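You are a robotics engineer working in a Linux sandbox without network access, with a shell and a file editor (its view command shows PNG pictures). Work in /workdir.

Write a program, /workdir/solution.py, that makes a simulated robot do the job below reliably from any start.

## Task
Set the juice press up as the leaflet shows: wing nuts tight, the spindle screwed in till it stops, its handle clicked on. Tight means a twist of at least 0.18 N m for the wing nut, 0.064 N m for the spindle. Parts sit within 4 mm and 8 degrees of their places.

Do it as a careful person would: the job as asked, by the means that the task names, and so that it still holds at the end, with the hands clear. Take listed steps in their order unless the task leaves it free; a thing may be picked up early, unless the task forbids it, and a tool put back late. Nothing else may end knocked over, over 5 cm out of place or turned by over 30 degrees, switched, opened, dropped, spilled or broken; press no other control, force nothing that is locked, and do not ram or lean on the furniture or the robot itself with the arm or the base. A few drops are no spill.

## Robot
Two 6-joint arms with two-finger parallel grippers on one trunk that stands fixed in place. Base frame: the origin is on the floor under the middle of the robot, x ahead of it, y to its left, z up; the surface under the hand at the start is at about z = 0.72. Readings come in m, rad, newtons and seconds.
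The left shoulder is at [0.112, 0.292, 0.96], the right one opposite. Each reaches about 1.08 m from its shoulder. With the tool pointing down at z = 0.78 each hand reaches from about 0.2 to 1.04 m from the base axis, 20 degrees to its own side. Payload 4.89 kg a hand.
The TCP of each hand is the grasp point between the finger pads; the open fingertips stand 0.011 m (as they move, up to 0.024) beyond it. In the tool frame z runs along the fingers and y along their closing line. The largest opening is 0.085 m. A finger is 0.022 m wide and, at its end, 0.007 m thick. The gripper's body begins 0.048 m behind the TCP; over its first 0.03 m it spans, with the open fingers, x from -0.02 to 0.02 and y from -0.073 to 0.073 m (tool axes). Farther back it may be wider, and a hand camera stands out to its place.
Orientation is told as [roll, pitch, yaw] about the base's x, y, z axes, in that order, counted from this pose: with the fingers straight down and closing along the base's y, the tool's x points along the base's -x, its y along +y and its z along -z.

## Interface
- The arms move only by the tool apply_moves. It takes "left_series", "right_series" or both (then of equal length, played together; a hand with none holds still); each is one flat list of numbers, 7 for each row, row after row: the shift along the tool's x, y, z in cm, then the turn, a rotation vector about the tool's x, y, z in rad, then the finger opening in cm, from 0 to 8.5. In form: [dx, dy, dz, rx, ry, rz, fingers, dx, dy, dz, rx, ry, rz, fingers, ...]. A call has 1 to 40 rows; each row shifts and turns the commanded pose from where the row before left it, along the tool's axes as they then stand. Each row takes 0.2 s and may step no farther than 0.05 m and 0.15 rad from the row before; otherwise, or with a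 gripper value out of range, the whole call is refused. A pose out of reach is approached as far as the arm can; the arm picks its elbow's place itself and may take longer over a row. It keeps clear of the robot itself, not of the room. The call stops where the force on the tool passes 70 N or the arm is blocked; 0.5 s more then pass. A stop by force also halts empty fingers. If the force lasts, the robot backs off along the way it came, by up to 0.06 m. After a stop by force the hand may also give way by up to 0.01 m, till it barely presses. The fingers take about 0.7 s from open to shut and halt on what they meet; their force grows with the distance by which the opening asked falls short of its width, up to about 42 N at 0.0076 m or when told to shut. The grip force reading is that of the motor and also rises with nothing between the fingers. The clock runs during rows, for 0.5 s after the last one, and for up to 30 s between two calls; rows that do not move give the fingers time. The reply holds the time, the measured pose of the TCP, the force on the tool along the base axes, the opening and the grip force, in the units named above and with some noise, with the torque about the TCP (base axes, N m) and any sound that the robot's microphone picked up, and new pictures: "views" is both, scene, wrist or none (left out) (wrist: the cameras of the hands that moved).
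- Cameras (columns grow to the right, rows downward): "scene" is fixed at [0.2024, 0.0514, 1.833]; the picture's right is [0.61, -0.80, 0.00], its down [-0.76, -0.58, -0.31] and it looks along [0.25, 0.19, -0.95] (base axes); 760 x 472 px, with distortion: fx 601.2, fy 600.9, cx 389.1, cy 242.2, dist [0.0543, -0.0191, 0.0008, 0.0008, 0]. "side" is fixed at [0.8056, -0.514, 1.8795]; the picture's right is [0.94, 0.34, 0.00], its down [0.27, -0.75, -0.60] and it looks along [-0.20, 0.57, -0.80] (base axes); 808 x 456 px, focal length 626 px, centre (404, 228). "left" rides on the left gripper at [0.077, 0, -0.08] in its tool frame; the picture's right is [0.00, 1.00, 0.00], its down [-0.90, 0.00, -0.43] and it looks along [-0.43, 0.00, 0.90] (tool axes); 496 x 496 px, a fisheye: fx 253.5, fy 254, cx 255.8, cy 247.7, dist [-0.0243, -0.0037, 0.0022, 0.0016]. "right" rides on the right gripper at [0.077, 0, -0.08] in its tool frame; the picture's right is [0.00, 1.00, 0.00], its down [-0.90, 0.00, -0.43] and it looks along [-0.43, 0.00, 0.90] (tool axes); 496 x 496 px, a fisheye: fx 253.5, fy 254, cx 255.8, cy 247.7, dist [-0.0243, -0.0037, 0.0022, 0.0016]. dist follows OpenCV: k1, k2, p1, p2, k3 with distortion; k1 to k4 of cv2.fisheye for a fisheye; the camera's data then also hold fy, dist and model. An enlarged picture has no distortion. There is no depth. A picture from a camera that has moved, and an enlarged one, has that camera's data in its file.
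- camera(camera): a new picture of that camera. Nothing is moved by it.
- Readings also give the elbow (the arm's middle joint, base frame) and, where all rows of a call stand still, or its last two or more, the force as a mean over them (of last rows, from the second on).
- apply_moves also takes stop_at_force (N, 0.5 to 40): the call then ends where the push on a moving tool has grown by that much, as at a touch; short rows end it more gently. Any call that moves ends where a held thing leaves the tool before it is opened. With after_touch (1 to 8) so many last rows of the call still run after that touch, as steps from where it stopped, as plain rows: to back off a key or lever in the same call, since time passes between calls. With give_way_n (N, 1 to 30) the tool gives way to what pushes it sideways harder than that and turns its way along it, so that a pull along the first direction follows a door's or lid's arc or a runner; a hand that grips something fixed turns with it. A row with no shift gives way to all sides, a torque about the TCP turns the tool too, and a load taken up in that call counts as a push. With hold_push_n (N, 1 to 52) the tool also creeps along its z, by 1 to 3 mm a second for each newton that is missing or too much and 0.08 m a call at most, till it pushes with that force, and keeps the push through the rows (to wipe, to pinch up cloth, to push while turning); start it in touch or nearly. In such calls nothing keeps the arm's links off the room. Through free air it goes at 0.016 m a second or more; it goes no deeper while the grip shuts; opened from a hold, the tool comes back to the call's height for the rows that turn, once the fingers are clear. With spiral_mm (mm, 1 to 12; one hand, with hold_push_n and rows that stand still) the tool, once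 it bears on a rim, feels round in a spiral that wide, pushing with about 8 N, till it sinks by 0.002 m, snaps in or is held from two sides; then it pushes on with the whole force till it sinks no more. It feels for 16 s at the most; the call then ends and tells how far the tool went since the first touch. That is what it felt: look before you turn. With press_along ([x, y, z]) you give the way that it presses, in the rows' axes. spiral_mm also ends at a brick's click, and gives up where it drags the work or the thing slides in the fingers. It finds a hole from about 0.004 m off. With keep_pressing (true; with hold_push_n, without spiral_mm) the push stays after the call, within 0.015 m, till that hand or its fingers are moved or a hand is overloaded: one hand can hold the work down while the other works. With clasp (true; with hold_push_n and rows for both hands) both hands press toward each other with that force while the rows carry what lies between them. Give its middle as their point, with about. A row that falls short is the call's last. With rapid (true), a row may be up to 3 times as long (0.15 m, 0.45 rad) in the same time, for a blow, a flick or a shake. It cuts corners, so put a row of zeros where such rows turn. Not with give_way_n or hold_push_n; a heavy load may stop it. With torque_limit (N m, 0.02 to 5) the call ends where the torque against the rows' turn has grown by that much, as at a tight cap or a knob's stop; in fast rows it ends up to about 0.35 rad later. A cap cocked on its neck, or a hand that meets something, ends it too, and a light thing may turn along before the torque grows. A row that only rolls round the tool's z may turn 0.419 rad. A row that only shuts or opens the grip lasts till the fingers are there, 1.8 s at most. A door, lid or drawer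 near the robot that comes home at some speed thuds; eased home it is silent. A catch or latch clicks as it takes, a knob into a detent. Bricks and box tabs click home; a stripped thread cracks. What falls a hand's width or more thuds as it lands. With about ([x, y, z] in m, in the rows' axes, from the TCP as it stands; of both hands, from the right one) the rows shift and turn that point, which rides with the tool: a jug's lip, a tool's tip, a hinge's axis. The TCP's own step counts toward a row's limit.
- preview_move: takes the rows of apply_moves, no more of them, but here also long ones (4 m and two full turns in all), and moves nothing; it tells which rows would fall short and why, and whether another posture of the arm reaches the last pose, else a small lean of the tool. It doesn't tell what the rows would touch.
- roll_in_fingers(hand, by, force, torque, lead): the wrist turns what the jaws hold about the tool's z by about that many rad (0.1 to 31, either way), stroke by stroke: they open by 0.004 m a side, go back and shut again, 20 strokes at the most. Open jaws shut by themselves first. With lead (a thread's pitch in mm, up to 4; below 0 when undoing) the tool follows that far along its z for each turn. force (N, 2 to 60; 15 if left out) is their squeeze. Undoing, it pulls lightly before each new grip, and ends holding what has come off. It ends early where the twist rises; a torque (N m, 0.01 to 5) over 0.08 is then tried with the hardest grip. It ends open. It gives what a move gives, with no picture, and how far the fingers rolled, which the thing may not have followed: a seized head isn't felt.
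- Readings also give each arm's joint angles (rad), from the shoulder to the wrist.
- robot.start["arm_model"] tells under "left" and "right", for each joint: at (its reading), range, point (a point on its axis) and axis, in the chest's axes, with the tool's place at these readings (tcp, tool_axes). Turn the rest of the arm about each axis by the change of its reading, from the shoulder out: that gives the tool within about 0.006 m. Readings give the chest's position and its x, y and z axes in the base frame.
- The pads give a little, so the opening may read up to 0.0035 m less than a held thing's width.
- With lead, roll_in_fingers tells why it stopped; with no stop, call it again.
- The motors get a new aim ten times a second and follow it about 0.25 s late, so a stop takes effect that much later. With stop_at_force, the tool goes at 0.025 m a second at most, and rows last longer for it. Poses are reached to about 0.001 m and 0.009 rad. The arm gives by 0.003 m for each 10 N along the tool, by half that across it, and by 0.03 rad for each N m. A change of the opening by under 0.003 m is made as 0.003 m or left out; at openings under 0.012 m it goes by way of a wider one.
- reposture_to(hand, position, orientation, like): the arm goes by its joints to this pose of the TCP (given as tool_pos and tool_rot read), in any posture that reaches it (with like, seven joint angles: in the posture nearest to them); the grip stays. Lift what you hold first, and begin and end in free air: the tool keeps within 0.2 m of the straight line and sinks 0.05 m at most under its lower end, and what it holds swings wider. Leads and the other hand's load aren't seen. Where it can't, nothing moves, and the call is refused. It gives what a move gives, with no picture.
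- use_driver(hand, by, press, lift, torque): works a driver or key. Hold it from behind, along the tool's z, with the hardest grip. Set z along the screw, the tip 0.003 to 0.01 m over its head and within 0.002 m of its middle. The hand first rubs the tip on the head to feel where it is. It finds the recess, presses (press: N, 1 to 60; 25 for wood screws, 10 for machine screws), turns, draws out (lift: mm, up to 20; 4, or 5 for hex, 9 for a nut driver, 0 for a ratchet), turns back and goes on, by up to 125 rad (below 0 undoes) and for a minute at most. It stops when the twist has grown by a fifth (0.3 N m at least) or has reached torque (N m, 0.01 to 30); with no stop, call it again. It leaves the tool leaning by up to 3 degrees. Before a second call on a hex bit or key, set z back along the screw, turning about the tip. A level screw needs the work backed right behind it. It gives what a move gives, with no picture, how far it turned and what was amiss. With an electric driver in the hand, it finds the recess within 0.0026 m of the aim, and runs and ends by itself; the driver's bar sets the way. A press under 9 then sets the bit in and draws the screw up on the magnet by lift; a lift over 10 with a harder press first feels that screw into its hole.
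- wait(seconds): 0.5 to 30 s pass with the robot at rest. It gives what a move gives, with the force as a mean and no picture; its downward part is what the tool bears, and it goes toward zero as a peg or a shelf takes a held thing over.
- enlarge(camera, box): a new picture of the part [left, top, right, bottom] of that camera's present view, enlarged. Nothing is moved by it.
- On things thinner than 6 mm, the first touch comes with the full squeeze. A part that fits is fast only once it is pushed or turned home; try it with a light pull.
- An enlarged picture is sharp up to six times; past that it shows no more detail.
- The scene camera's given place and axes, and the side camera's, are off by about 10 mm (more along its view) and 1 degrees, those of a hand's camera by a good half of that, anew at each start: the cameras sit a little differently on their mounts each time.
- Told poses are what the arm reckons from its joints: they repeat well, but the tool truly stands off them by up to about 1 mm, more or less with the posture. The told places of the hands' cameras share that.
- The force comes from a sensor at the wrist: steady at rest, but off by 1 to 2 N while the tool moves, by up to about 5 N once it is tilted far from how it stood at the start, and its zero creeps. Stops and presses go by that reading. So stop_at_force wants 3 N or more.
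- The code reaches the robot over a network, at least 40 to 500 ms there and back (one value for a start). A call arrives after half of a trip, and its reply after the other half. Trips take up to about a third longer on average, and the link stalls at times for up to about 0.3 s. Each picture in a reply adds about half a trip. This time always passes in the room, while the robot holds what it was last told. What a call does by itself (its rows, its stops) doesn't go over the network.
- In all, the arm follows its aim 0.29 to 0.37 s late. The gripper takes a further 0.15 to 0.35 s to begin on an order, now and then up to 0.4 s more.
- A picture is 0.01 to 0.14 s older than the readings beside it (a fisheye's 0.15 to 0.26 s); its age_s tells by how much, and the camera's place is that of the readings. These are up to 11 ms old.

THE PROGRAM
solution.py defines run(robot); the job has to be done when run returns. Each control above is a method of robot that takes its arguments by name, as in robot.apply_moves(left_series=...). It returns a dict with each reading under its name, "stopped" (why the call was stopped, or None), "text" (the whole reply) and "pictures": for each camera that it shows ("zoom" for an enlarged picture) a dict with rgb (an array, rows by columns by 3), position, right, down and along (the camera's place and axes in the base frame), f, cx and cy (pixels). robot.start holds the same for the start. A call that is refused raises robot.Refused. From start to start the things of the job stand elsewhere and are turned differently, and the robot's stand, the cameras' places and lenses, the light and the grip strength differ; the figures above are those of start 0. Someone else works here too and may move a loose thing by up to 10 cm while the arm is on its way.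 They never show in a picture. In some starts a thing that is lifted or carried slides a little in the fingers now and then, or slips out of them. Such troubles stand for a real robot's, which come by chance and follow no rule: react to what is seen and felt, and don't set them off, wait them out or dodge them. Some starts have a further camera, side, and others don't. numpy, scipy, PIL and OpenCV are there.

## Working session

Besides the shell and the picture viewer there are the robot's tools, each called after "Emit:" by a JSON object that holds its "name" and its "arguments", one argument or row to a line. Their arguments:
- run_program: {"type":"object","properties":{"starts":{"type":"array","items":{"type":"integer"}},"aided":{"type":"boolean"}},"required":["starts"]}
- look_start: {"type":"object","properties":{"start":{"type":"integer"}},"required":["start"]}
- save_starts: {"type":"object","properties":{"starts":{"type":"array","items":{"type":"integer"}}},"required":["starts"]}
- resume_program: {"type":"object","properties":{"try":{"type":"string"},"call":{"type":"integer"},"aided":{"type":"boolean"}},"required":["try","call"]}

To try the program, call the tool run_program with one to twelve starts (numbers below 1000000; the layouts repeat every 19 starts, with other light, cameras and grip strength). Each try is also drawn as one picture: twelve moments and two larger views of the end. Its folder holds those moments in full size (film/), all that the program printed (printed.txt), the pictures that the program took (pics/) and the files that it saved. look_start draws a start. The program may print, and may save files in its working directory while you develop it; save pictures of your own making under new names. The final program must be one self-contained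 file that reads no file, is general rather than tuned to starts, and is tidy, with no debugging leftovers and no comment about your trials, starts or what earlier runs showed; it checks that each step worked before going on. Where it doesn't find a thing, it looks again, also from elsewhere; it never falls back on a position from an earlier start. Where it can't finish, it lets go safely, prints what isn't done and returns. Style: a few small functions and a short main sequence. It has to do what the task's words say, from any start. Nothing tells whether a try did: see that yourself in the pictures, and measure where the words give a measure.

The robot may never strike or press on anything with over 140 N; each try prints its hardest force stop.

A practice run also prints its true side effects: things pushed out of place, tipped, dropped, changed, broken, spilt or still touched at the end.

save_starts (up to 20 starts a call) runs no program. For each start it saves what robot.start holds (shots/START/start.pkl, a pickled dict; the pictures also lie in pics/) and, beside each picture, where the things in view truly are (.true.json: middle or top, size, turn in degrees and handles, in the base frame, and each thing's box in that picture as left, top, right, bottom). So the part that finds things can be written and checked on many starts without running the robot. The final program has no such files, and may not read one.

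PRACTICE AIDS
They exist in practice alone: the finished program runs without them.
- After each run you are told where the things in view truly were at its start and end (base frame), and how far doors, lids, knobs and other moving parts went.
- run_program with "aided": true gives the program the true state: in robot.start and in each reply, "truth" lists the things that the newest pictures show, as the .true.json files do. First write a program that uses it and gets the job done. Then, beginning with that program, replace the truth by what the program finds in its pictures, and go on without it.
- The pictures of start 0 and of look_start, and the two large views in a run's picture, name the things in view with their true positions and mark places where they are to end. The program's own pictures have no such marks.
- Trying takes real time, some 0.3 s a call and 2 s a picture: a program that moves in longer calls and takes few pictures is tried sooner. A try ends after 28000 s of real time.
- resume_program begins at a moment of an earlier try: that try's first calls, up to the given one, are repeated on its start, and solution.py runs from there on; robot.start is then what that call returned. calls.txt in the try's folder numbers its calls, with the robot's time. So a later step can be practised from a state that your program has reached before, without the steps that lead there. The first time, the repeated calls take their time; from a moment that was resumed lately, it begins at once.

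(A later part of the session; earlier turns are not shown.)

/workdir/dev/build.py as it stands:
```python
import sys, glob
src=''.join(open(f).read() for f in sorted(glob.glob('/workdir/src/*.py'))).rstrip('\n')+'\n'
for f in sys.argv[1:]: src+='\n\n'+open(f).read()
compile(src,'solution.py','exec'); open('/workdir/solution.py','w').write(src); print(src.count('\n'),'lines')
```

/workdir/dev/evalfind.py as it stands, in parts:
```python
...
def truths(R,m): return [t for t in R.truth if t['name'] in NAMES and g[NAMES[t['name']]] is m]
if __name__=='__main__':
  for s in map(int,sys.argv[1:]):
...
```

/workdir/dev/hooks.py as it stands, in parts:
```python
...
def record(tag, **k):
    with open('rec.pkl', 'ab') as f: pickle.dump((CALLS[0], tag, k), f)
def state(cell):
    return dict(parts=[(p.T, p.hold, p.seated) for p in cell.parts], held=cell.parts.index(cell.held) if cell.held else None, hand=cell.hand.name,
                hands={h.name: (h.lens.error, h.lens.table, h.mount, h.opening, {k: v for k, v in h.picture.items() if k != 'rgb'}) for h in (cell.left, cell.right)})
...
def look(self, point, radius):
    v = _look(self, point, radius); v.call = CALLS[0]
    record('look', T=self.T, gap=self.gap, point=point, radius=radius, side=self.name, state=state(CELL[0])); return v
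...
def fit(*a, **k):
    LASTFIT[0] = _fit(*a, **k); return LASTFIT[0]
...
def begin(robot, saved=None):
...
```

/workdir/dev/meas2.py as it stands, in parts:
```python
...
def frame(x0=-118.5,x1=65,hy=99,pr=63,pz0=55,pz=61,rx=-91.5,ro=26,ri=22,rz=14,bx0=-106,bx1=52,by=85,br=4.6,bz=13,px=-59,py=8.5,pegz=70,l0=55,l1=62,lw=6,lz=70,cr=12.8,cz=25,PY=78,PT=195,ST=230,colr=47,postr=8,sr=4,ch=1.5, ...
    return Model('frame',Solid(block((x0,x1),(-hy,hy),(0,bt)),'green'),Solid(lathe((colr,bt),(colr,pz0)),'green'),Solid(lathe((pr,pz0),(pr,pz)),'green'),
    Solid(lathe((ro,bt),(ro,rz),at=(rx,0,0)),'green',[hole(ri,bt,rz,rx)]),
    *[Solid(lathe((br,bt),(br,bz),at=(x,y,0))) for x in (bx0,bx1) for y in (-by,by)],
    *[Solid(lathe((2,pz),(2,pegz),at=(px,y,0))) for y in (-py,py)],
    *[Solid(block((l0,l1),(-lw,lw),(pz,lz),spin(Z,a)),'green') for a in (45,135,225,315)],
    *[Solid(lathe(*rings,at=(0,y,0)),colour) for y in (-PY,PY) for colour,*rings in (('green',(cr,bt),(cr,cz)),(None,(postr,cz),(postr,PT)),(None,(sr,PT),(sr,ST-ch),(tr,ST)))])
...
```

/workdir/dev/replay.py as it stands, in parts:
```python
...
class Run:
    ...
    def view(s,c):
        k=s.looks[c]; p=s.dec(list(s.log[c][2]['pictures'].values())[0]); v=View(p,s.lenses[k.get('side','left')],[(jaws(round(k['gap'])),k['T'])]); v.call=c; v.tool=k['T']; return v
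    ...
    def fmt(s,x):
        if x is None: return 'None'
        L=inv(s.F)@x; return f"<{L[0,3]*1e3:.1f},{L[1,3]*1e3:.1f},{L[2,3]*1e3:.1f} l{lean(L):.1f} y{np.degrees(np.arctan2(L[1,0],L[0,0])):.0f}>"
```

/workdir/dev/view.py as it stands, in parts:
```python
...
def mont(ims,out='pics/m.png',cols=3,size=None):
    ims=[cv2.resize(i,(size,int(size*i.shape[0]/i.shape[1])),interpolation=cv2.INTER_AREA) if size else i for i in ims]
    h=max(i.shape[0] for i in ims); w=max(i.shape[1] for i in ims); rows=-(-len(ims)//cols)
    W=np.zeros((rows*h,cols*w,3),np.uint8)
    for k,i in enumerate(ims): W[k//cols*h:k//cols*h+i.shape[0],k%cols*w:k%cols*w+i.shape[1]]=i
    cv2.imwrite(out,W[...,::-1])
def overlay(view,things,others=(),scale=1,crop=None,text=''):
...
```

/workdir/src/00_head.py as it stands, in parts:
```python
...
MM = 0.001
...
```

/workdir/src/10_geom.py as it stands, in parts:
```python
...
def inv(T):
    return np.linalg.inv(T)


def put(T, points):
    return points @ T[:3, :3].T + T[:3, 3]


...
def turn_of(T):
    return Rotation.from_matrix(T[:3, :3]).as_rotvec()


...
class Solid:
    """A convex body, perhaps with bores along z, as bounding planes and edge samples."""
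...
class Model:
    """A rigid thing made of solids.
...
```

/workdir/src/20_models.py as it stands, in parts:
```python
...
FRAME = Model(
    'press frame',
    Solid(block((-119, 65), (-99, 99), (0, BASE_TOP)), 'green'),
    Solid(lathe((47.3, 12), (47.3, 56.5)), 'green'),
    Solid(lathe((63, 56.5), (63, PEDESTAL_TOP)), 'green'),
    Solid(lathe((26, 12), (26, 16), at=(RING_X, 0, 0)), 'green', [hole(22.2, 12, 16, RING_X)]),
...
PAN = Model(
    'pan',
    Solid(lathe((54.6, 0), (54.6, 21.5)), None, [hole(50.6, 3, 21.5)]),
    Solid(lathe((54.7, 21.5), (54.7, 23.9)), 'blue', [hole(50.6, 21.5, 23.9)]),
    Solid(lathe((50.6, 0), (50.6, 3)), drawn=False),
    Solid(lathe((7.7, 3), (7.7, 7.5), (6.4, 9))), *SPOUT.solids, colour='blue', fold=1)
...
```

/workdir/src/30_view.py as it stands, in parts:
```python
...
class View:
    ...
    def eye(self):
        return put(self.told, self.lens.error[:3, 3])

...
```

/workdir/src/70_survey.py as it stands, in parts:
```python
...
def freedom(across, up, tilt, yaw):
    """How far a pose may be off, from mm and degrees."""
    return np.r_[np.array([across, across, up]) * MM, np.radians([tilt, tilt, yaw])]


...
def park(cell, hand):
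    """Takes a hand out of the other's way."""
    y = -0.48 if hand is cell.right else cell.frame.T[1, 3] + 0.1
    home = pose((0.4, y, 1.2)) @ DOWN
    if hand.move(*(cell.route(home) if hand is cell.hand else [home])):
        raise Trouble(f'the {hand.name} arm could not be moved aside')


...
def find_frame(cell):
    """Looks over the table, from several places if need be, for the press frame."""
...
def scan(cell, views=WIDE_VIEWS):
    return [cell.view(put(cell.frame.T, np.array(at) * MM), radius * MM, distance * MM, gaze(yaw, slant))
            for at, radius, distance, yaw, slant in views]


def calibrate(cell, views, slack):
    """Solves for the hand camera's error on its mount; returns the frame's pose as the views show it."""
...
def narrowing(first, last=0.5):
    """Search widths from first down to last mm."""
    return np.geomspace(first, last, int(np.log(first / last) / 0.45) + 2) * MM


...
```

View /workdir/pics/m.png

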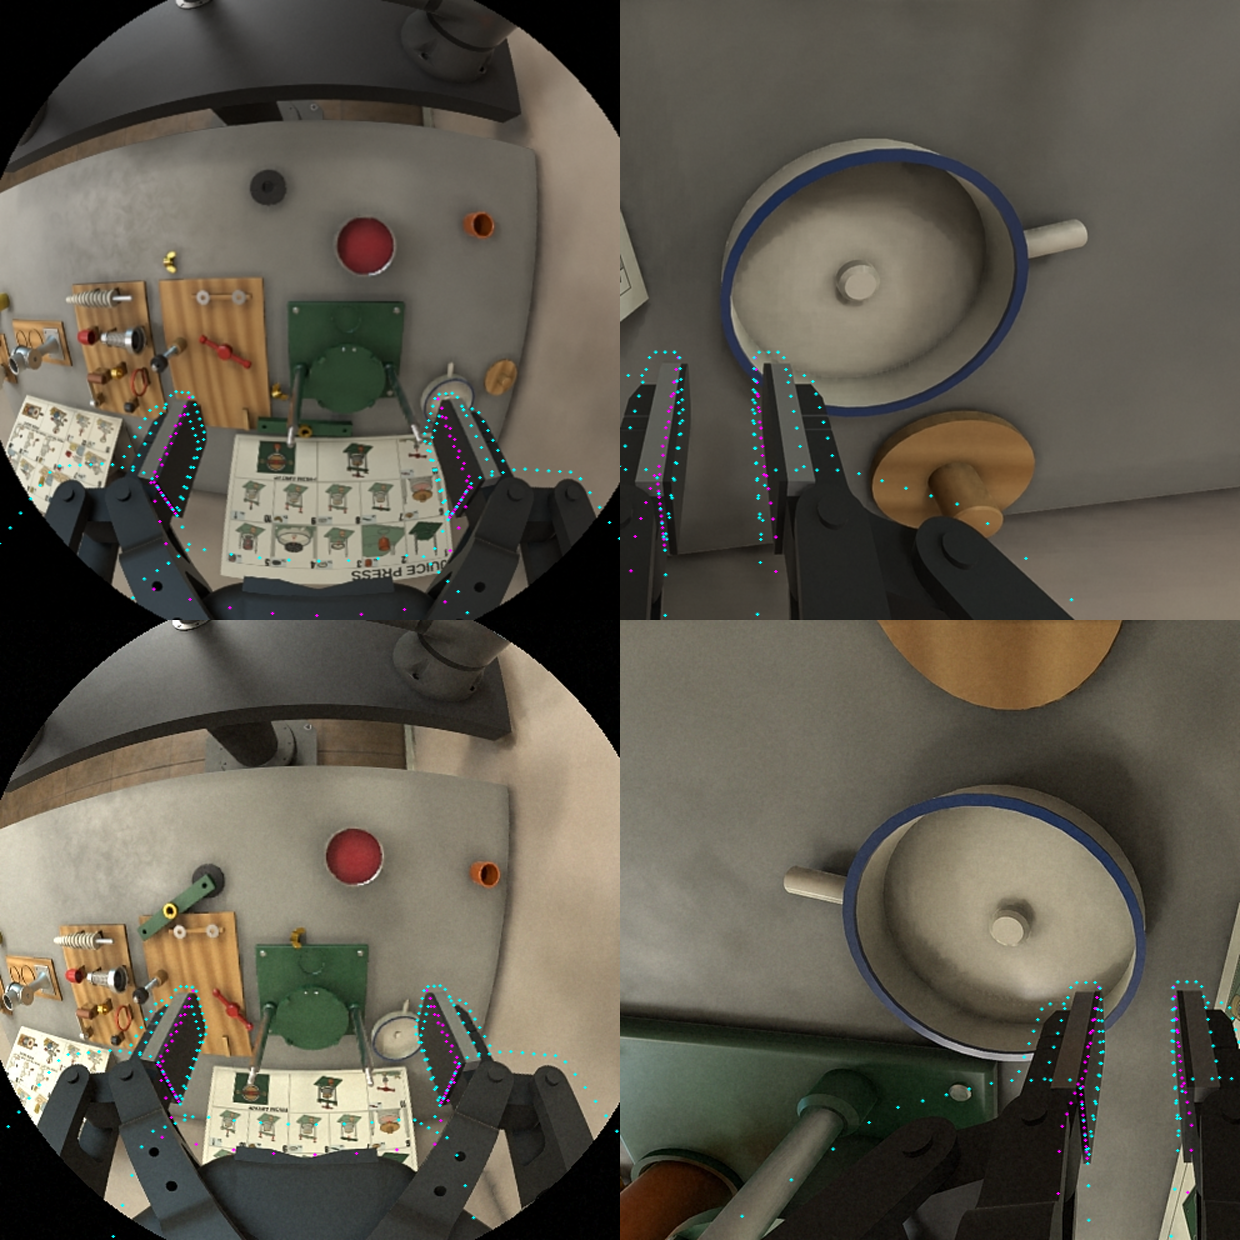

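```bash
cd /workdir; export OMP_NUM_THREADS=1 OPENBLAS_NUM_THREADS=1; cat > /tmp/a.py <<'E'
exec(open('/workdir/dev/replay.py').read())
ims=[]
for n in (24,21,22,27):
    R=Run(f'019_start{n}')
    v=R.view(3); c=v.rgb[290:440,70:430]; c=np.hstack([c[:,:130],c[:,-130:]]); ims.append(np.clip((cv2.resize(c,None,fx=2.4,fy=2.4,interpolation=cv2.INTER_CUBIC)/255.)**.7*255,0,255).astype(np.uint8))
R=Run('019_start27')
cs=[c for c,k in R.looks.items() if 30<k['gap']<40 and R.log[c][0]=='enlarge']
for c in cs[:2]:
    v=R.view(c); ims.append(((cv2.resize(v.rgb,(624,624))[264:]/255.)**.7*255).astype(np.uint8))
mont(ims,cols=2)
E
python /tmp/a.py
```

```text
(no output)
```

View /workdir/pics/m.png

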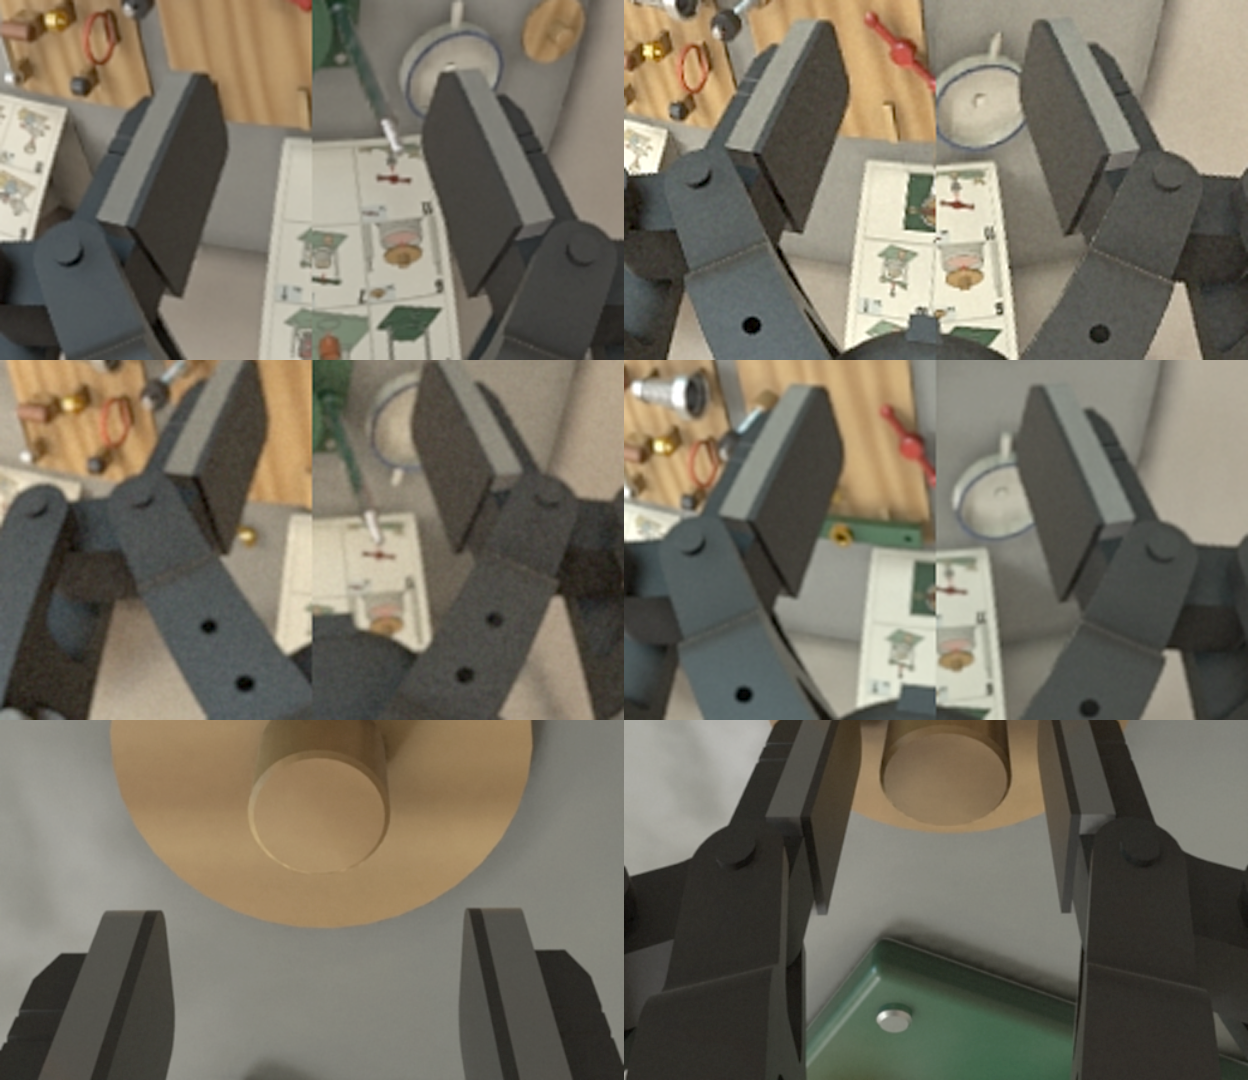

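```bash
cd /workdir
cat > dev/exp10.py <<'E'
def run(robot):
    cell = begin(robot)
    park(cell, cell.right)
    views = [find_frame(cell), *scan(cell)]
    for hand in (cell.left, cell.right):
        for side in (-1, 1):
            hand.look(put(hand.T, np.array([0, 0.046 * side, -0.008])), 0.034)
    cell.frame.T = calibrate(cell, views, freedom(15, 10, 0, 3))
    record('survey', state=state(cell))
E
python dev/build.py dev/hooks.py dev/exp10.py
```

```text
1626 lines
```

Emit:
{"name": "run_program", "arguments": {
  "starts": [24,21,22,23,25,30,0,1]
}}

```text
start 24: the program ran to its end; ended at 36 s after 24 calls; force stops 0; side effects: none; picture: runs/020_start24/film.png
truly, at the start (base frame, m): juice beaker middle [0.366, 0.485, 0.741], turned 83.0 degrees; juice pan middle [0.689, 0.469, 0.732], turned -86.0 degrees; drain disc middle [0.315, 0.133, 0.725], turned -165.0 degrees; press basket middle [0.408, 0.282, 0.757], turned -172.0 degrees; pressing plate middle [0.664, 0.592, 0.736], turned 169.0 degrees; cross beam middle [0.754, 0.188, 0.738], turned 86.0 degrees; washer middle [0.495, 0.082, 0.738], turned -90.0 degrees; washer middle [0.495, 0.017, 0.738], turned -90.0 degrees; wing nut middle [0.432, -0.048, 0.728], turned 177.0 degrees; wing nut middle [0.679, 0.141, 0.728], turned -149.0 degrees; spindle middle [0.585, -0.043, 0.784], turned -90.0 degrees; press handle middle [0.595, 0.048, 0.737], turned -120.0 degrees; parts board middle [0.618, 0.022, 0.74], turned -90.0 degrees; cone sieve middle [0.57, -0.164, 0.76], turned 89.0 degrees
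truly, at the end (base frame, m): juice beaker middle [0.366, 0.485, 0.741], turned 83.0 degrees; juice pan middle [0.689, 0.469, 0.732], turned -86.0 degrees; drain disc middle [0.315, 0.133, 0.725], turned -165.0 degrees; press basket middle [0.408, 0.282, 0.757], turned -172.0 degrees; pressing plate middle [0.664, 0.592, 0.736], turned 169.0 degrees; cross beam middle [0.754, 0.188, 0.738], turned 86.0 degrees; washer middle [0.495, 0.082, 0.738], turned -90.0 degrees; washer middle [0.495, 0.017, 0.738], turned -90.0 degrees; wing nut middle [0.432, -0.048, 0.728], turned 177.0 degrees; wing nut middle [0.679, 0.141, 0.728], turned -149.0 degrees; spindle middle [0.585, -0.043, 0.784], turned -90.0 degrees; press handle middle [0.595, 0.048, 0.737], turned -120.0 degrees; leaflet middle [0.884, 0.252, 0.853], turned -90.0 degrees

start 21: the program ran to its end; ended at 34 s after 24 calls; force stops 0; side effects: none; picture: runs/020_start21/film.png
truly, at the start (base frame, m): juice beaker middle [0.422, 0.52, 0.741], turned 93.0 degrees; juice pan middle [0.734, 0.385, 0.732], turned -97.0 degrees; drain disc middle [0.44, 0.033, 0.725], turned 154.0 degrees; press basket middle [0.401, 0.276, 0.757], turned 131.0 degrees; pressing plate middle [0.743, 0.502, 0.736], turned -89.0 degrees; cross beam middle [0.485, -0.033, 0.742], turned 121.0 degrees; washer middle [0.526, 0.04, 0.738], turned -89.0 degrees; washer middle [0.527, -0.025, 0.738], turned -89.0 degrees; wing nut middle [0.735, -0.09, 0.736], turned -103.0 degrees; wing nut middle [0.54, 0.188, 0.729], turned 163.0 degrees; spindle middle [0.618, -0.083, 0.784], turned -89.0 degrees; press handle middle [0.681, 0.062, 0.737], turned 39.0 degrees; parts board middle [0.649, -0.018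, 0.74], turned -89.0 degrees; cone sieve middle [0.62, -0.214, 0.76], turned 89.0 degrees; mill seal middle [0.71, -0.19, 0.76], turned -13.0 degrees; auger middle [0.54, -0.264, 0.76], turned -96.0 degrees
truly, at the end (base frame, m): juice beaker middle [0.422, 0.52, 0.741], turned 93.0 degrees; juice pan middle [0.734, 0.385, 0.732], turned -97.0 degrees; drain disc middle [0.44, 0.033, 0.725], turned 154.0 degrees; press basket middle [0.401, 0.276, 0.757], turned 131.0 degrees; pressing plate middle [0.743, 0.502, 0.736], turned -89.0 degrees; cross beam middle [0.485, -0.033, 0.742], turned 121.0 degrees; washer middle [0.526, 0.04, 0.738], turned -89.0 degrees; washer middle [0.527, -0.025, 0.738], turned -89.0 degrees; wing nut middle [0.735, -0.09, 0.736], turned -103.0 degrees; wing nut middle [0.54, 0.188, 0.729], turned 163.0 degrees; spindle middle [0.618, -0.083, 0.784], turned -89.0 degrees; press handle middle [0.681, 0.062, 0.737], turned 39.0 degrees; leaflet middle [0.934, 0.202, 0.853], turned -90.0 degrees

start 22: the program ran to its end; ended at 45 s after 24 calls; force stops 0; side effects: none; picture: runs/020_start22/film.png
truly, at the start (base frame, m): juice beaker middle [0.491, 0.372, 0.741], turned -82.0 degrees; juice pan middle [0.718, 0.438, 0.732], turned 83.0 degrees; drain disc middle [0.401, -0.04, 0.725], turned -136.0 degrees; press basket middle [0.382, 0.423, 0.757], turned 160.0 degrees; pressing plate middle [0.541, 0.52, 0.736], turned -94.0 degrees; cross beam middle [0.498, 0.076, 0.747], turned -10.0 degrees; washer middle [0.545, 0.082, 0.739], turned -90.0 degrees; washer middle [0.545, 0.017, 0.738], turned -90.0 degrees; wing nut middle [0.877, -0.019, 0.728], turned 22.0 degrees; wing nut middle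 [0.797, 0.213, 0.728], turned -93.0 degrees; spindle middle [0.635, -0.043, 0.784], turned -90.0 degrees; press handle middle [0.453, 0.21, 0.729], turned 90.0 degrees; parts board middle [0.668, 0.022, 0.74], turned -90.0 degrees; cone sieve middle [0.62, -0.164, 0.76], turned 89.0 degrees; auger middle [0.54, -0.214, 0.76], turned -96.0 degrees
truly, at the end (base frame, m): juice beaker middle [0.491, 0.372, 0.741], turned -82.0 degrees; juice pan middle [0.718, 0.438, 0.732], turned 83.0 degrees; drain disc middle [0.401, -0.04, 0.725], turned -136.0 degrees; press basket middle [0.382, 0.423, 0.757], turned 160.0 degrees; pressing plate middle [0.541, 0.52, 0.736], turned -94.0 degrees; cross beam middle [0.498, 0.076, 0.747], turned -10.0 degrees; washer middle [0.545, 0.082, 0.739], turned -90.0 degrees; washer middle [0.545, 0.017, 0.738], turned -90.0 degrees; wing nut middle [0.877, -0.019, 0.728], turned 22.0 degrees; wing nut middle [0.797, 0.213, 0.728], turned -93.0 degrees; spindle middle [0.635, -0.043, 0.784], turned -90.0 degrees; press handle middle [0.453, 0.21, 0.729], turned 90.0 degrees; leaflet middle [0.934, 0.252, 0.853], turned -90.0 degrees

start 23: the program ran to its end; ended at 34 s after 24 calls; force stops 0; side effects: none; picture: runs/020_start23/film.png
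truly, at the start (base frame, m): juice beaker middle [0.809, 0.399, 0.741], turned -1.0 degrees; juice pan middle [0.789, 0.528, 0.732], turned -47.0 degrees; drain disc middle [0.513, 0.125, 0.725], turned 12.0 degrees; press basket middle [0.636, 0.421, 0.757], turned -89.0 degrees; pressing plate middle [0.499, 0.414, 0.736], turned 92.0 degrees; cross beam middle [0.572, 0.059, 0.746], turned 89.0 degrees; washer middle [0.592, 0.082, 0.739], turned -91.0 degrees; washer middle [0.593, 0.017, 0.74], turned -90.0 degrees; wing nut middle [0.418, 0.07, 0.728], turned 166.0 degrees; wing nut middle [0.649, 0.023, 0.736], turned 125.0 degrees; spindle middle [0.685, -0.043, 0.784], turned -90.0 degrees; press handle middle [0.807, 0.198, 0.734], turned 165.0 degrees; auger middle [0.59, -0.214, 0.76], turned -96.0 degrees; cone sieve middle [0.67, -0.164, 0.76], turned 89.0 degrees
truly, at the end (base frame, m): juice beaker middle [0.809, 0.399, 0.741], turned -1.0 degrees; juice pan middle [0.789, 0.528, 0.732], turned -47.0 degrees; drain disc middle [0.513, 0.125, 0.725], turned 12.0 degrees; press basket middle [0.636, 0.421, 0.757], turned -89.0 degrees; pressing plate middle [0.499, 0.414, 0.736], turned 92.0 degrees; cross beam middle [0.572, 0.059, 0.746], turned 89.0 degrees; washer middle [0.592, 0.082, 0.739], turned -91.0 degrees; washer middle [0.593, 0.017, 0.74], turned -90.0 degrees; wing nut middle [0.418, 0.07, 0.728], turned 166.0 degrees; wing nut middle [0.649, 0.023, 0.736], turned 125.0 degrees; spindle middle [0.685, -0.043, 0.784], turned -90.0 degrees; press handle middle [0.807, 0.198, 0.734], turned 165.0 degrees; leaflet middle [0.984, 0.252, 0.853], turned -90.0 degrees

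start 25: the program ran to its end; ended at 35 s after 24 calls; force stops 0; side effects: none; picture: runs/020_start25/film.png
truly, at the start (base frame, m): juice beaker middle [0.486, 0.348, 0.741], turned -63.0 degrees; juice pan middle [0.819, 0.389, 0.732], turned -94.0 degrees; drain disc middle [0.73, 0.022, 0.733], turned -90.0 degrees; press basket middle [0.611, 0.496, 0.757], turned -53.0 degrees; pressing plate middle [0.97, 0.516, 0.736], turned -102.0 degrees; cross beam middle [0.719, 0.012, 0.752], turned -144.0 degrees; washer middle [0.645, 0.032, 0.738], turned -90.0 degrees; washer middle [0.645, -0.033, 0.739], turned -91.0 degrees; wing nut middle [0.929, -0.053, 0.728], turned -5.0 degrees; wing nut middle [0.916, -0.107, 0.736], turned 51.0 degrees; spindle middle [0.735, -0.093, 0.784], turned -90.0 degrees; press handle middle [0.535, 0.15, 0.729], turned 152.0 degrees
truly, at the end (base frame, m): juice beaker middle [0.486, 0.348, 0.741], turned -63.0 degrees; juice pan middle [0.819, 0.389, 0.732], turned -94.0 degrees; drain disc middle [0.73, 0.022, 0.733], turned -90.0 degrees; press basket middle [0.611, 0.496, 0.757], turned -53.0 degrees; pressing plate middle [0.97, 0.516, 0.736], turned -102.0 degrees; cross beam middle [0.719, 0.012, 0.752], turned -144.0 degrees; washer middle [0.645, 0.032, 0.738], turned -90.0 degrees; washer middle [0.645, -0.033, 0.739], turned -91.0 degrees; wing nut middle [0.929, -0.053, 0.728], turned -5.0 degrees; wing nut middle [0.916, -0.107, 0.736], turned 51.0 degrees; spindle middle [0.735, -0.093, 0.784], turned -90.0 degrees; press handle middle [0.535, 0.15, 0.729], turned 152.0 degrees; leaflet middle [1.034, 0.202, 0.853], turned -90.0 degrees

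start 30: the program ran to its end; ended at 35 s after 24 calls; force stops 0; side effects: none; picture: runs/020_start30/film.png
truly, at the start (base frame, m): juice beaker middle [0.434, 0.277, 0.741], turned 124.0 degrees; juice pan middle [0.68, 0.388, 0.732], turned -93.0 degrees; drain disc middle [0.668, 0.044, 0.733], turned 175.0 degrees; press basket middle [0.532, 0.389, 0.757], turned -59.0 degrees; pressing plate middle [0.75, 0.518, 0.736], turned -117.0 degrees; cross beam middle [0.831, -0.069, 0.747], turned -2.0 degrees; washer middle [0.532, 0.037, 0.738], turned -91.0 degrees; washer middle [0.531, -0.028, 0.738], turned -91.0 degrees; wing nut middle [0.795, -0.117, 0.736], turned -57.0 degrees; wing nut middle [0.399, 0.148, 0.728], turned -115.0 degrees; spindle middle [0.62, -0.089, 0.784], turned -91.0 degrees; press handle middle [0.766, 0.225, 0.734], turned 40.0 degrees
truly, at the end (base frame, m): juice beaker middle [0.434, 0.277, 0.741], turned 124.0 degrees; juice pan middle [0.68, 0.388, 0.732], turned -93.0 degrees; drain disc middle [0.668, 0.044, 0.733], turned 175.0 degrees; press basket middle [0.532, 0.389, 0.757], turned -59.0 degrees; pressing plate middle [0.75, 0.518, 0.736], turned -117.0 degrees; cross beam middle [0.831, -0.069, 0.747], turned -2.0 degrees; washer middle [0.532, 0.037, 0.738], turned -91.0 degrees; washer middle [0.531, -0.028, 0.738], turned -91.0 degrees; wing nut middle [0.795, -0.117, 0.736], turned -57.0 degrees; wing nut middle [0.399, 0.148, 0.728], turned -115.0 degrees; spindle middle [0.62, -0.089, 0.784], turned -91.0 degrees; press handle middle [0.766, 0.225, 0.734], turned 40.0 degrees; leaflet middle [0.934, 0.202, 0.853], turned -90.0 degrees

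start 0: the program ran to its end; ended at 41 s after 24 calls; force stops 0; side effects: none; picture: runs/020_start0/film.png
truly, at the start (base frame, m): juice beaker middle [0.422, 0.456, 0.741], turned -54.0 degrees; juice pan middle [0.624, 0.44, 0.732], turned 19.0 degrees; drain disc middle [0.379, 0.183, 0.725], turned -52.0 degrees; press basket middle [0.324, 0.316, 0.757], turned 106.0 degrees; pressing plate middle [0.552, 0.585, 0.736], turned -8.0 degrees; cross beam middle [0.69, 0.022, 0.751], turned -90.0 degrees; washer middle [0.445, 0.082, 0.738], turned -90.0 degrees; washer middle [0.445, 0.017, 0.738], turned -90.0 degrees; wing nut middle [0.68, 0.162, 0.728], turned 125.0 degrees; wing nut middle [0.563, -0.079, 0.736], turned 1.0 degrees; spindle middle [0.535, -0.043, 0.784], turned -90.0 degrees; press handle middle [0.678, 0.264, 0.729], turned 69.0 degrees; mill seal middle [0.61, -0.14, 0.76], turned -13.0 degrees; cone sieve middle [0.52, -0.164, 0.76], turned 89.0 degrees; parts board middle [0.568, 0.022, 0.74], turned -90.0 degrees; brass collar middle [0.595, -0.195, 0.76], turned -124.0 degrees
truly, at the end (base frame, m): juice beaker middle [0.422, 0.456, 0.741], turned -54.0 degrees; juice pan middle [0.624, 0.44, 0.732], turned 19.0 degrees; drain disc middle [0.379, 0.183, 0.725], turned -52.0 degrees; press basket middle [0.324, 0.316, 0.757], turned 106.0 degrees; pressing plate middle [0.552, 0.585, 0.736], turned -8.0 degrees; cross beam middle [0.69, 0.022, 0.751], turned -90.0 degrees; washer middle [0.445, 0.082, 0.738], turned -90.0 degrees; washer middle [0.445, 0.017, 0.738], turned -90.0 degrees; wing nut middle [0.68, 0.162, 0.728], turned 125.0 degrees; wing nut middle [0.563, -0.079, 0.736], turned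 1.0 degrees; spindle middle [0.535, -0.043, 0.784], turned -90.0 degrees; press handle middle [0.678, 0.264, 0.729], turned 69.0 degrees; leaflet middle [0.834, 0.252, 0.853], turned -90.0 degrees

start 1: the program ran to its end; ended at 37 s after 24 calls; force stops 0; side effects: none; picture: runs/020_start1/film.png
truly, at the start (base frame, m): juice beaker middle [0.436, 0.496, 0.741], turned 162.0 degrees; juice pan middle [0.7, 0.5, 0.732], turned -95.0 degrees; drain disc middle [0.601, 0.16, 0.733], turned -26.0 degrees; press basket middle [0.395, 0.344, 0.757], turned -108.0 degrees; pressing plate middle [0.562, 0.518, 0.736], turned -16.0 degrees; cross beam middle [0.709, 0.007, 0.746], turned -8.0 degrees; washer middle [0.495, 0.132, 0.738], turned -90.0 degrees; washer middle [0.495, 0.067, 0.738], turned -90.0 degrees; wing nut middle [0.358, -0.02, 0.728], turned 179.0 degrees; wing nut middle [0.362, 0.182, 0.728], turned 51.0 degrees; spindle middle [0.585, 0.007, 0.784], turned -90.0 degrees; press handle middle [0.739, 0.228, 0.729], turned -112.0 degrees; cone sieve middle [0.57, -0.114, 0.76], turned 89.0 degrees
truly, at the end (base frame, m): juice beaker middle [0.436, 0.496, 0.741], turned 162.0 degrees; juice pan middle [0.7, 0.5, 0.732], turned -95.0 degrees; drain disc middle [0.601, 0.16, 0.733], turned -26.0 degrees; press basket middle [0.395, 0.344, 0.757], turned -108.0 degrees; pressing plate middle [0.562, 0.518, 0.736], turned -16.0 degrees; cross beam middle [0.709, 0.007, 0.746], turned -8.0 degrees; washer middle [0.495, 0.132, 0.738], turned -90.0 degrees; washer middle [0.495, 0.067, 0.738], turned -90.0 degrees; wing nut middle [0.358, -0.02, 0.728], turned 179.0 degrees; wing nut middle [0.362, 0.182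, 0.728], turned 51.0 degrees; spindle middle [0.585, 0.007, 0.784], turned -90.0 degrees; press handle middle [0.739, 0.228, 0.729], turned -112.0 degrees; leaflet middle [0.884, 0.302, 0.853], turned -90.0 degrees
```

```bash
cd /workdir; export OMP_NUM_THREADS=1 OPENBLAS_NUM_THREADS=1; cat > dev/pads.py <<'E'
exec(open('/workdir/dev/replay.py').read())
from scipy.optimize import minimize
def pads(w=11,z0=-26.8,z1=10.7,c=5,g=42.55,r=1.8,t=7.5,k=.3):
    outline=[(w,z0),(w,z1-c),(w-k*c,z1-k*c),(w-c,z1)]
    return Model('pads',*[Solid(np.array([(s*x,side*y,z) for x,z in outline for s in(-1,1) for y in ys])) for side in(-1,1) for ys in((g,g+r),(g+r,g+t))])
D=[]
for n in (24,21,22,23,25,30,0,1):
    R=Run(f'020_start{n}'); V=[R.view(c) for c in (21,22)]
    for v in V: v.cover=[]
    D.append((n,R,V))
if __name__=='__main__':
    M=pads(); ims=[]
    for n,R,V in D:
        T=V[0].tool; T1,s=fit(M,T,V,freedom(5,5,.3,.3),narrowing(4,.3)); E=inv(T)@T1
        print(n,round(s,2),put(E,M.middle)*1e3-M.middle*1e3,np.degrees(turn_of(E)))
        if len(ims)<6: ims+=[overlay(v,[(M,T1)]) for v in V]
    mont(ims,cols=3,size=420)
E
python dev/pads.py
```

```text
24 0.65 [-0.54  2.42 -1.61] [ 0.32  0.16 -0.12]
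21 0.66 [ 0.45  0.09 -0.18] [-0.02 -0.    0.03]
22 0.58 [ 0.03  0.1  -0.83] [0.08 0.1  0.04]
23 0.59 [-0.15  0.09 -0.39] [ 0.04  0.01 -0.03]
25 0.61 [-0.01 -1.11  0.02] [ 0.09  0.17 -0.03]
30 0.6 [ 0.48  0.16 -0.17] [-0.02  0.08 -0.06]
0 0.68 [-0.07  0.4  -0.75] [ 0.13  0.1  -0.06]
1 0.57 [ 0.14  0.34 -0.37] [-0.02  0.06  0.03]
```

View /workdir/pics/m.png

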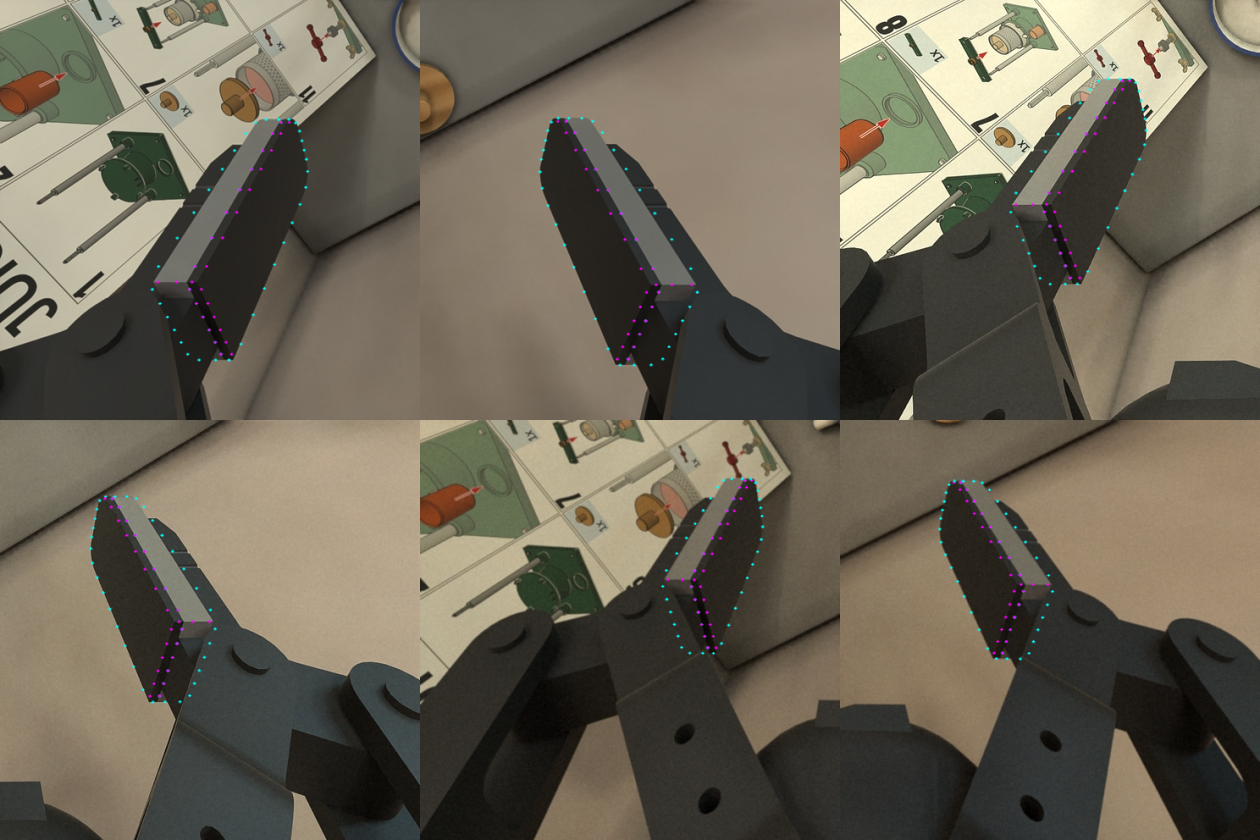

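```bash
cd /workdir; export OMP_NUM_THREADS=1 OPENBLAS_NUM_THREADS=1; cat > /tmp/a.py <<'E'
__name__='x'
exec(open('/workdir/dev/pads.py').read())
P=dict(w=11,z0=-26.8,z1=10.7,c=5,g=42.55,r=1.8,t=7.0,k=.3)
Ts=[fit(pads(**P),V[0].tool,V,freedom(5,5,.3,.3),narrowing(4,.3))[0] for n,R,V in D]
def score(P):
    M=pads(**P); return np.mean([fit(M,T,V,freedom(1,1,.2,.2),[.5*MM,.25*MM,.2*MM])[1] for T,(n,R,V) in zip(Ts,D)])
b=score(P); print(b)
for step in (.4,.2,.1):
  for k in ('t','r','c','z0','w','z1','g'):
    for sg in (1,-1):
        while True:
            Q=dict(P); Q[k]+=sg*step*(2 if k=='c' else 1); s=score(Q)
            if s>b+1e-3: b,P=s,Q
            else: break
  print(step,round(b,3),{k:round(v,2) for k,v in P.items()})
M=pads(**P)
for (n,R,V),T0 in zip(D,Ts):
    T=V[0].tool; T1,s=fit(M,T,V,freedom(5,5,1,1),narrowing(4,.2)); E=inv(T)@T1
    print(n,round(s,2),put(E,M.middle)*1e3-M.middle*1e3,np.degrees(turn_of(E)))
E
time python /tmp/a.py
```

```text
0.6186350474599314
0.4 0.627 {'w': 11, 'z0': -26.8, 'z1': 10.7, 'c': 5, 'g': 42.55, 'r': 1.4, 't': 7.0, 'k': 0.3}
0.2 0.732 {'w': 11, 'z0': -26.8, 'z1': 10.7, 'c': 5, 'g': 42.55, 'r': 1.4, 't': 6.4, 'k': 0.3}
0.1 0.757 {'w': 11, 'z0': -26.7, 'z1': 10.7, 'c': 4.8, 'g': 42.55, 'r': 1.5, 't': 6.5, 'k': 0.3}
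24 0.78 [-0.22  2.44 -1.89] [ 0.36  0.22 -0.07]
21 0.79 [ 0.74  0.08 -0.5 ] [ 0.01 -0.01  0.01]
22 0.71 [ 0.42  0.08 -1.26] [0.14 0.07 0.1 ]
23 0.73 [ 0.28  0.14 -0.78] [0.1  0.01 0.05]
25 0.76 [ 0.34 -1.11 -0.34] [ 0.1   0.17 -0.04]
30 0.77 [ 0.85  0.13 -0.54] [-0.04  0.02 -0.07]
0 0.8 [ 0.22  0.42 -1.08] [ 0.17  0.13 -0.01]
1 0.72 [ 0.54  0.3  -0.78] [-0.03  0.   -0.  ]
real	0m8.467s
user	0m7.829s
sys	0m0.276s
```

```bash
cd /workdir; export OMP_NUM_THREADS=1 OPENBLAS_NUM_THREADS=1; cat > /tmp/a.py <<'E'
__name__='x'
exec(open('/workdir/dev/pads.py').read())
M=pads(w=11,z0=-26.75,z1=10.7,c=4.8,g=42.55,r=1.5,t=6.5)
for n,R,V in D:
    W=[R.view(c) for c in R.looks if 3<c<=20]; L=R.lens; old=L.error.copy()
    def show(t):
        T,s=fit(FRAME,R.F,W,freedom(15,10,0,3),narrowing(4,.5))
        sp=np.array([(fit(FRAME,T,[v],freedom(3,0,0,0),narrowing(2,.5))[0]-T)[:2,3]*1e3 for v in W])
        print(n,t,(T[:3,3]*1e3).round(1), np.degrees(turn_of(T))[2].round(2), round(s,3), L.error[:3,3]*1e3, np.degrees(turn_of(L.error)), 'spread',sp.std(0))
    show('old ')
    L.error=np.eye(4); T=V[0].tool
    T1,s=fit(M,T,V,freedom(8,8,1,1),narrowing(12,.2)); L.error=inv(V[0].told)@T@inv(T1)@V[0].told
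    show(f'{s:.2f}')
    # right
    V=[R.view(c) for c in (23,24)]
    for v in V: v.cover=[]
    T=V[0].tool; T1,s=fit(M,T,V,freedom(8,8,1,1),narrowing(12,.2)); E=inv(V[0].told)@T@inv(T1)@V[0].told; print('   right',round(s,2),E[:3,3]*1e3,np.degrees(turn_of(E)))
E
time python /tmp/a.py
```

```text
24 old  [624.4 264.4 720.4] 0.14 0.489 [ 2.96 -7.45  8.95] [ 0.2  -0.51 -0.03] spread [0.92 0.54]
24 0.16 [623.7 263.8 730. ] -1.42 0.135 [  1.18   3.77 -27.22] [-0.29 -0.69 -0.22] spread [1.89 1.41]
   right 0.81 [-5.13  4.19 -3.81] [-0.3  -0.27 -0.2 ]
21 old  [675.3 213.3 720. ] 0.07 0.597 [ 3.37 -0.49  0.44] [0.2  0.23 0.31] spread [0.16 0.21]
21 0.79 [675.4 213.4 720.4] 0.07 0.571 [ 3.29 -0.    1.16] [0.21 0.23 0.31] spread [0.31 0.24]
   right 0.79 [ 0.5  -2.7   3.51] [-0.14  0.27 -0.65]
22 old  [675.8 262.2 719.8] 0.06 0.52 [ -3.34   1.78 -11.03] [ 0.01 -0.01 -0.41] spread [0.13 0.19]
22 0.71 [675.5 262.7 719.6] 0.04 0.465 [-3.75  1.54 -9.71] [-0.04  0.15 -0.44] spread [0.46 0.52]
   right 0.76 [-3.47  5.93 -6.43] [-0.38  0.   -0.26]
23 old  [725.5 261.4 719.2] -0.07 0.496 [ 7.62 -4.96 -5.63] [ 0.14 -0.2   0.17] spread [0.28 0.25]
23 0.73 [725.4 261.7 719. ] -0.09 0.473 [ 7.27 -5.03 -4.86] [ 0.14 -0.08  0.17] spread [0.38 0.53]
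   right 0.8 [  2.13   1.18 -13.77] [0.05 0.04 0.32]
25 old  [775.7 211.1 720.1] 0.07 0.514 [ 3.11 -1.68  2.17] [-0.28 -0.15  0.18] spread [0.17 0.2 ]
25 0.76 [775.2 212.5 721.8] -0.13 0.38 [ 4.15 -1.74  2.68] [-0.42 -0.07  0.26] spread [1.02 0.93]
   right 0.77 [-0.09  0.61  9.12] [ 0.39 -0.35  0.24]
30 old  [675.8 211.7 720.9] 0.01 0.529 [-2.06 -7.87 -2.2 ] [-0.18  0.31  0.29] spread [0.19 0.22]
30 0.76 [676.1 211.6 721.2] 0.03 0.473 [-2.02 -7.3  -1.4 ] [-0.17  0.24  0.34] spread [0.48 0.55]
   right 0.77 [-1.14  4.54  3.58] [-0.05  0.07  0.03]
0 old  [574.6 262.2 721. ] 0.06 0.589 [ 1.15 -0.21  4.88] [-0.28  0.7   0.05] spread [0.24 0.27]
0 0.80 [574.5 262.5 721.3] 0.01 0.542 [ 0.57 -0.64  5.97] [-0.38  0.84  0.14] spread [0.48 0.28]
   right 0.79 [-5.6   5.01 -2.69] [-0.06  0.77  0.32]
1 old  [625.  312.5 719.6] 0.02 0.51 [ -3.51  -2.12 -12.04] [-0.    0.33  0.63] spread [0.22 0.22]
1 0.72 [625.2 312.2 719.4] 0.05 0.473 [ -3.76  -1.93 -11.15] [0.01 0.3  0.61] spread [0.43 0.35]
   right 0.8 [6.99 1.57 6.1 ] [-0.36 -0.2  -0.18]
real	0m19.760s
user	0m19.032s
sys	0m0.385s
```

```bash
cd /workdir; export OMP_NUM_THREADS=1 OPENBLAS_NUM_THREADS=1; cat > /tmp/a.py <<'E'
__name__='x'
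exec(open('/workdir/dev/pads.py').read())
for n,R,V in D: p=R.start['pictures']['left']; print(n,p['f'],p['fy'],p['cx'],p['cy'],p['dist']*100)
for n,R,V in D[:1]+D[4:5]:
    W=[R.view(c) for c in R.looks if 3<c<=20]; L=R.lens; old=L.error.copy(); f0=[v.data['f'] for v in W]
    for k in (.99,.995,1,1.005,1.01):
        for v,f in zip(W,f0): v.data['f']=f*k
        L.error=old.copy(); T,s=fit(FRAME,R.F,W,freedom(15,10,0,3),narrowing(3,.5),(),L); print(n,k,round(s,3),(T[:3,3]*1e3).round(1),L.error[:3,3]*1e3, np.degrees(turn_of(L.error)))
    for v,f in zip(W,f0): v.data['f']=f
    L.error=old.copy();T,s=fit(FRAME,R.F,W,freedom(15,10,2,3),narrowing(3,.5),(),L); print(n,'tilt',round(s,3),(T[:3,3]*1e3).round(1),np.degrees(turn_of(T)),L.error[:3,3]*1e3, np.degrees(turn_of(L.error)))
E
time python /tmp/a.py
```

```text
24 253.5 254.0 255.8 247.7 [-2.43 -0.37  0.22  0.16]
21 253.5 254.0 255.8 247.7 [-2.43 -0.37  0.22  0.16]
22 253.5 254.0 255.8 247.7 [-2.43 -0.37  0.22  0.16]
23 253.5 254.0 255.8 247.7 [-2.43 -0.37  0.22  0.16]
25 253.5 254.0 255.8 247.7 [-2.43 -0.37  0.22  0.16]
30 253.5 254.0 255.8 247.7 [-2.43 -0.37  0.22  0.16]
0 253.5 254.0 255.8 247.7 [-2.43 -0.37  0.22  0.16]
1 253.5 254.0 255.8 247.7 [-2.43 -0.37  0.22  0.16]
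24 0.99 0.489 [624.4 264.3 720.3] [ 3.08 -7.42 12.66] [ 0.22 -0.55 -0.03]
24 0.995 0.49 [624.4 264.3 720.3] [ 3.03 -7.4  10.79] [ 0.21 -0.53 -0.03]
24 1 0.488 [624.4 264.4 720.4] [ 2.94 -7.44  8.94] [ 0.2  -0.51 -0.03]
24 1.005 0.486 [624.4 264.4 720.3] [ 2.77 -7.5   7.11] [ 0.19 -0.48 -0.02]
24 1.01 0.482 [624.4 264.4 720.2] [ 2.24 -7.37  5.39] [ 0.21 -0.39  0.  ]
24 tilt 0.492 [624.5 264.5 720.1] [ 0.22 -0.1   0.19] [ 1.71 -7.88  9.52] [ 0.17 -0.35  0.06]
25 0.99 0.499 [775.8 211.  720. ] [ 3.04 -1.43  6.03] [-0.23 -0.15  0.18]
25 0.995 0.508 [775.7 211.  720. ] [ 3.05 -1.5   4.05] [-0.24 -0.15  0.18]
25 1 0.514 [775.7 211.1 720.1] [ 3.12 -1.68  2.16] [-0.28 -0.15  0.18]
25 1.005 0.518 [775.7 211.1 720.2] [ 3.16 -1.84  0.3 ] [-0.31 -0.15  0.18]
25 1.01 0.514 [775.7 211.1 720.3] [ 3.15 -1.95 -1.57] [-0.33 -0.15  0.18]
25 tilt 0.516 [775.9 211.  720.1] [-0.06 -0.08  0.06] [ 3.27 -1.66  2.17] [-0.28 -0.17  0.17]
real	0m7.480s
user	0m7.148s
sys	0m0.192s
```

```bash
cd /workdir; export OMP_NUM_THREADS=1 OPENBLAS_NUM_THREADS=1; cat > /tmp/a.py <<'E'
exec(open('/workdir/dev/replay.py').read())
R=Run('019_start24')
for c in [*range(138,145),*range(147,153),*range(218,222)]:
    n,k,r=R.log[c]
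    if 'left_tool_pos' not in r: continue
    cell=R.cell(c,True); hold=R.cell(c if c<219 else 218,True).parts[3].hold
    print(c,{a:b for a,b in k.items() if 'series' not in a and 'along' not in a},R.fmt(cell.left.T@hold),r['left_force'],(r['stopped'] or '')[:60], [l for l in r['text'].splitlines() if 'since' in l or 'went' in l])
ims=[]
for c in (139,218):
    v=R.view(c); cell=R.cell(c,True); p=cell.parts[3]
    ims.append(overlay(v,[(FRAME,R.F),(PAN,p.T)],[(FRAME,R.F),(PAN,p.T),*v.cover],scale=1.28))
mont(ims,cols=2)
E
time python /tmp/a.py
```

```text
138 {} <3.3,-2.2,84.8 l0.8 y-1> [0.5, -0.2, -0.8]  []
140 {'stop_at_force': 8} <-1.4,-2.0,76.8 l0.3 y0> [0.2, 0.4, -1.0]  []
141 {'stop_at_force': 8} <-1.9,-2.1,64.2 l0.3 y0> [-1.0, -0.2, 5.7]  []
142 {'hold_push_n': 8, 'spiral_mm': 4} <-3.0,-0.6,64.6 l0.2 y0> [2.0, -0.6, 1.3] stopped in row 3 (left hand): it sank and bears again, or is ['the left tool went since the first touch: [-0.0012, 0.0016, 0.0002]']
143 {'stop_at_force': 8} <-3.1,-0.6,64.4 l0.4 y0> [0.0, -0.6, 4.6]  []
144 {'stop_at_force': 15} <-2.2,-0.5,101.1 l0.1 y0> [0.3, -0.1, -0.9]  []
148 {'stop_at_force': 8} <-1.8,-0.7,76.5 l0.2 y-0> [0.6, 0.2, -0.6]  []
149 {'stop_at_force': 8} <-2.3,-2.1,64.1 l0.5 y0> [0.2, 0.4, 2.0] stopped in row 9 (left hand): the force on the tool changed  []
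150 {'hold_push_n': 8, 'spiral_mm': 4} <-3.3,-0.7,64.3 l0.4 y1> [2.3, -0.4, 1.2] stopped in row 3 (left hand): it sank and bears again, or is ['the left tool went since the first touch: [-0.0012, 0.0019, 0.0001]']
151 {'stop_at_force': 8} <-3.2,-0.8,64.2 l0.5 y1> [0.6, -0.6, 5.1]  []
152 {'stop_at_force': 15} <-2.4,-0.4,101.3 l0.1 y1> [0.3, 0.0, -1.2]  []
219 {'stop_at_force': 8} <-0.6,-2.0,76.8 l0.2 y-0> [0.5, 0.1, -0.6]  []
220 {'stop_at_force': 8} <-1.3,-1.5,63.2 l0.1 y-0> [-1.5, 2.2, 2.8]  []
221 {} <-1.4,-1.4,63.1 l0.1 y-0> [0.2, -0.7, 1.0]  []
real	0m3.813s
user	0m3.465s
sys	0m0.248s
```

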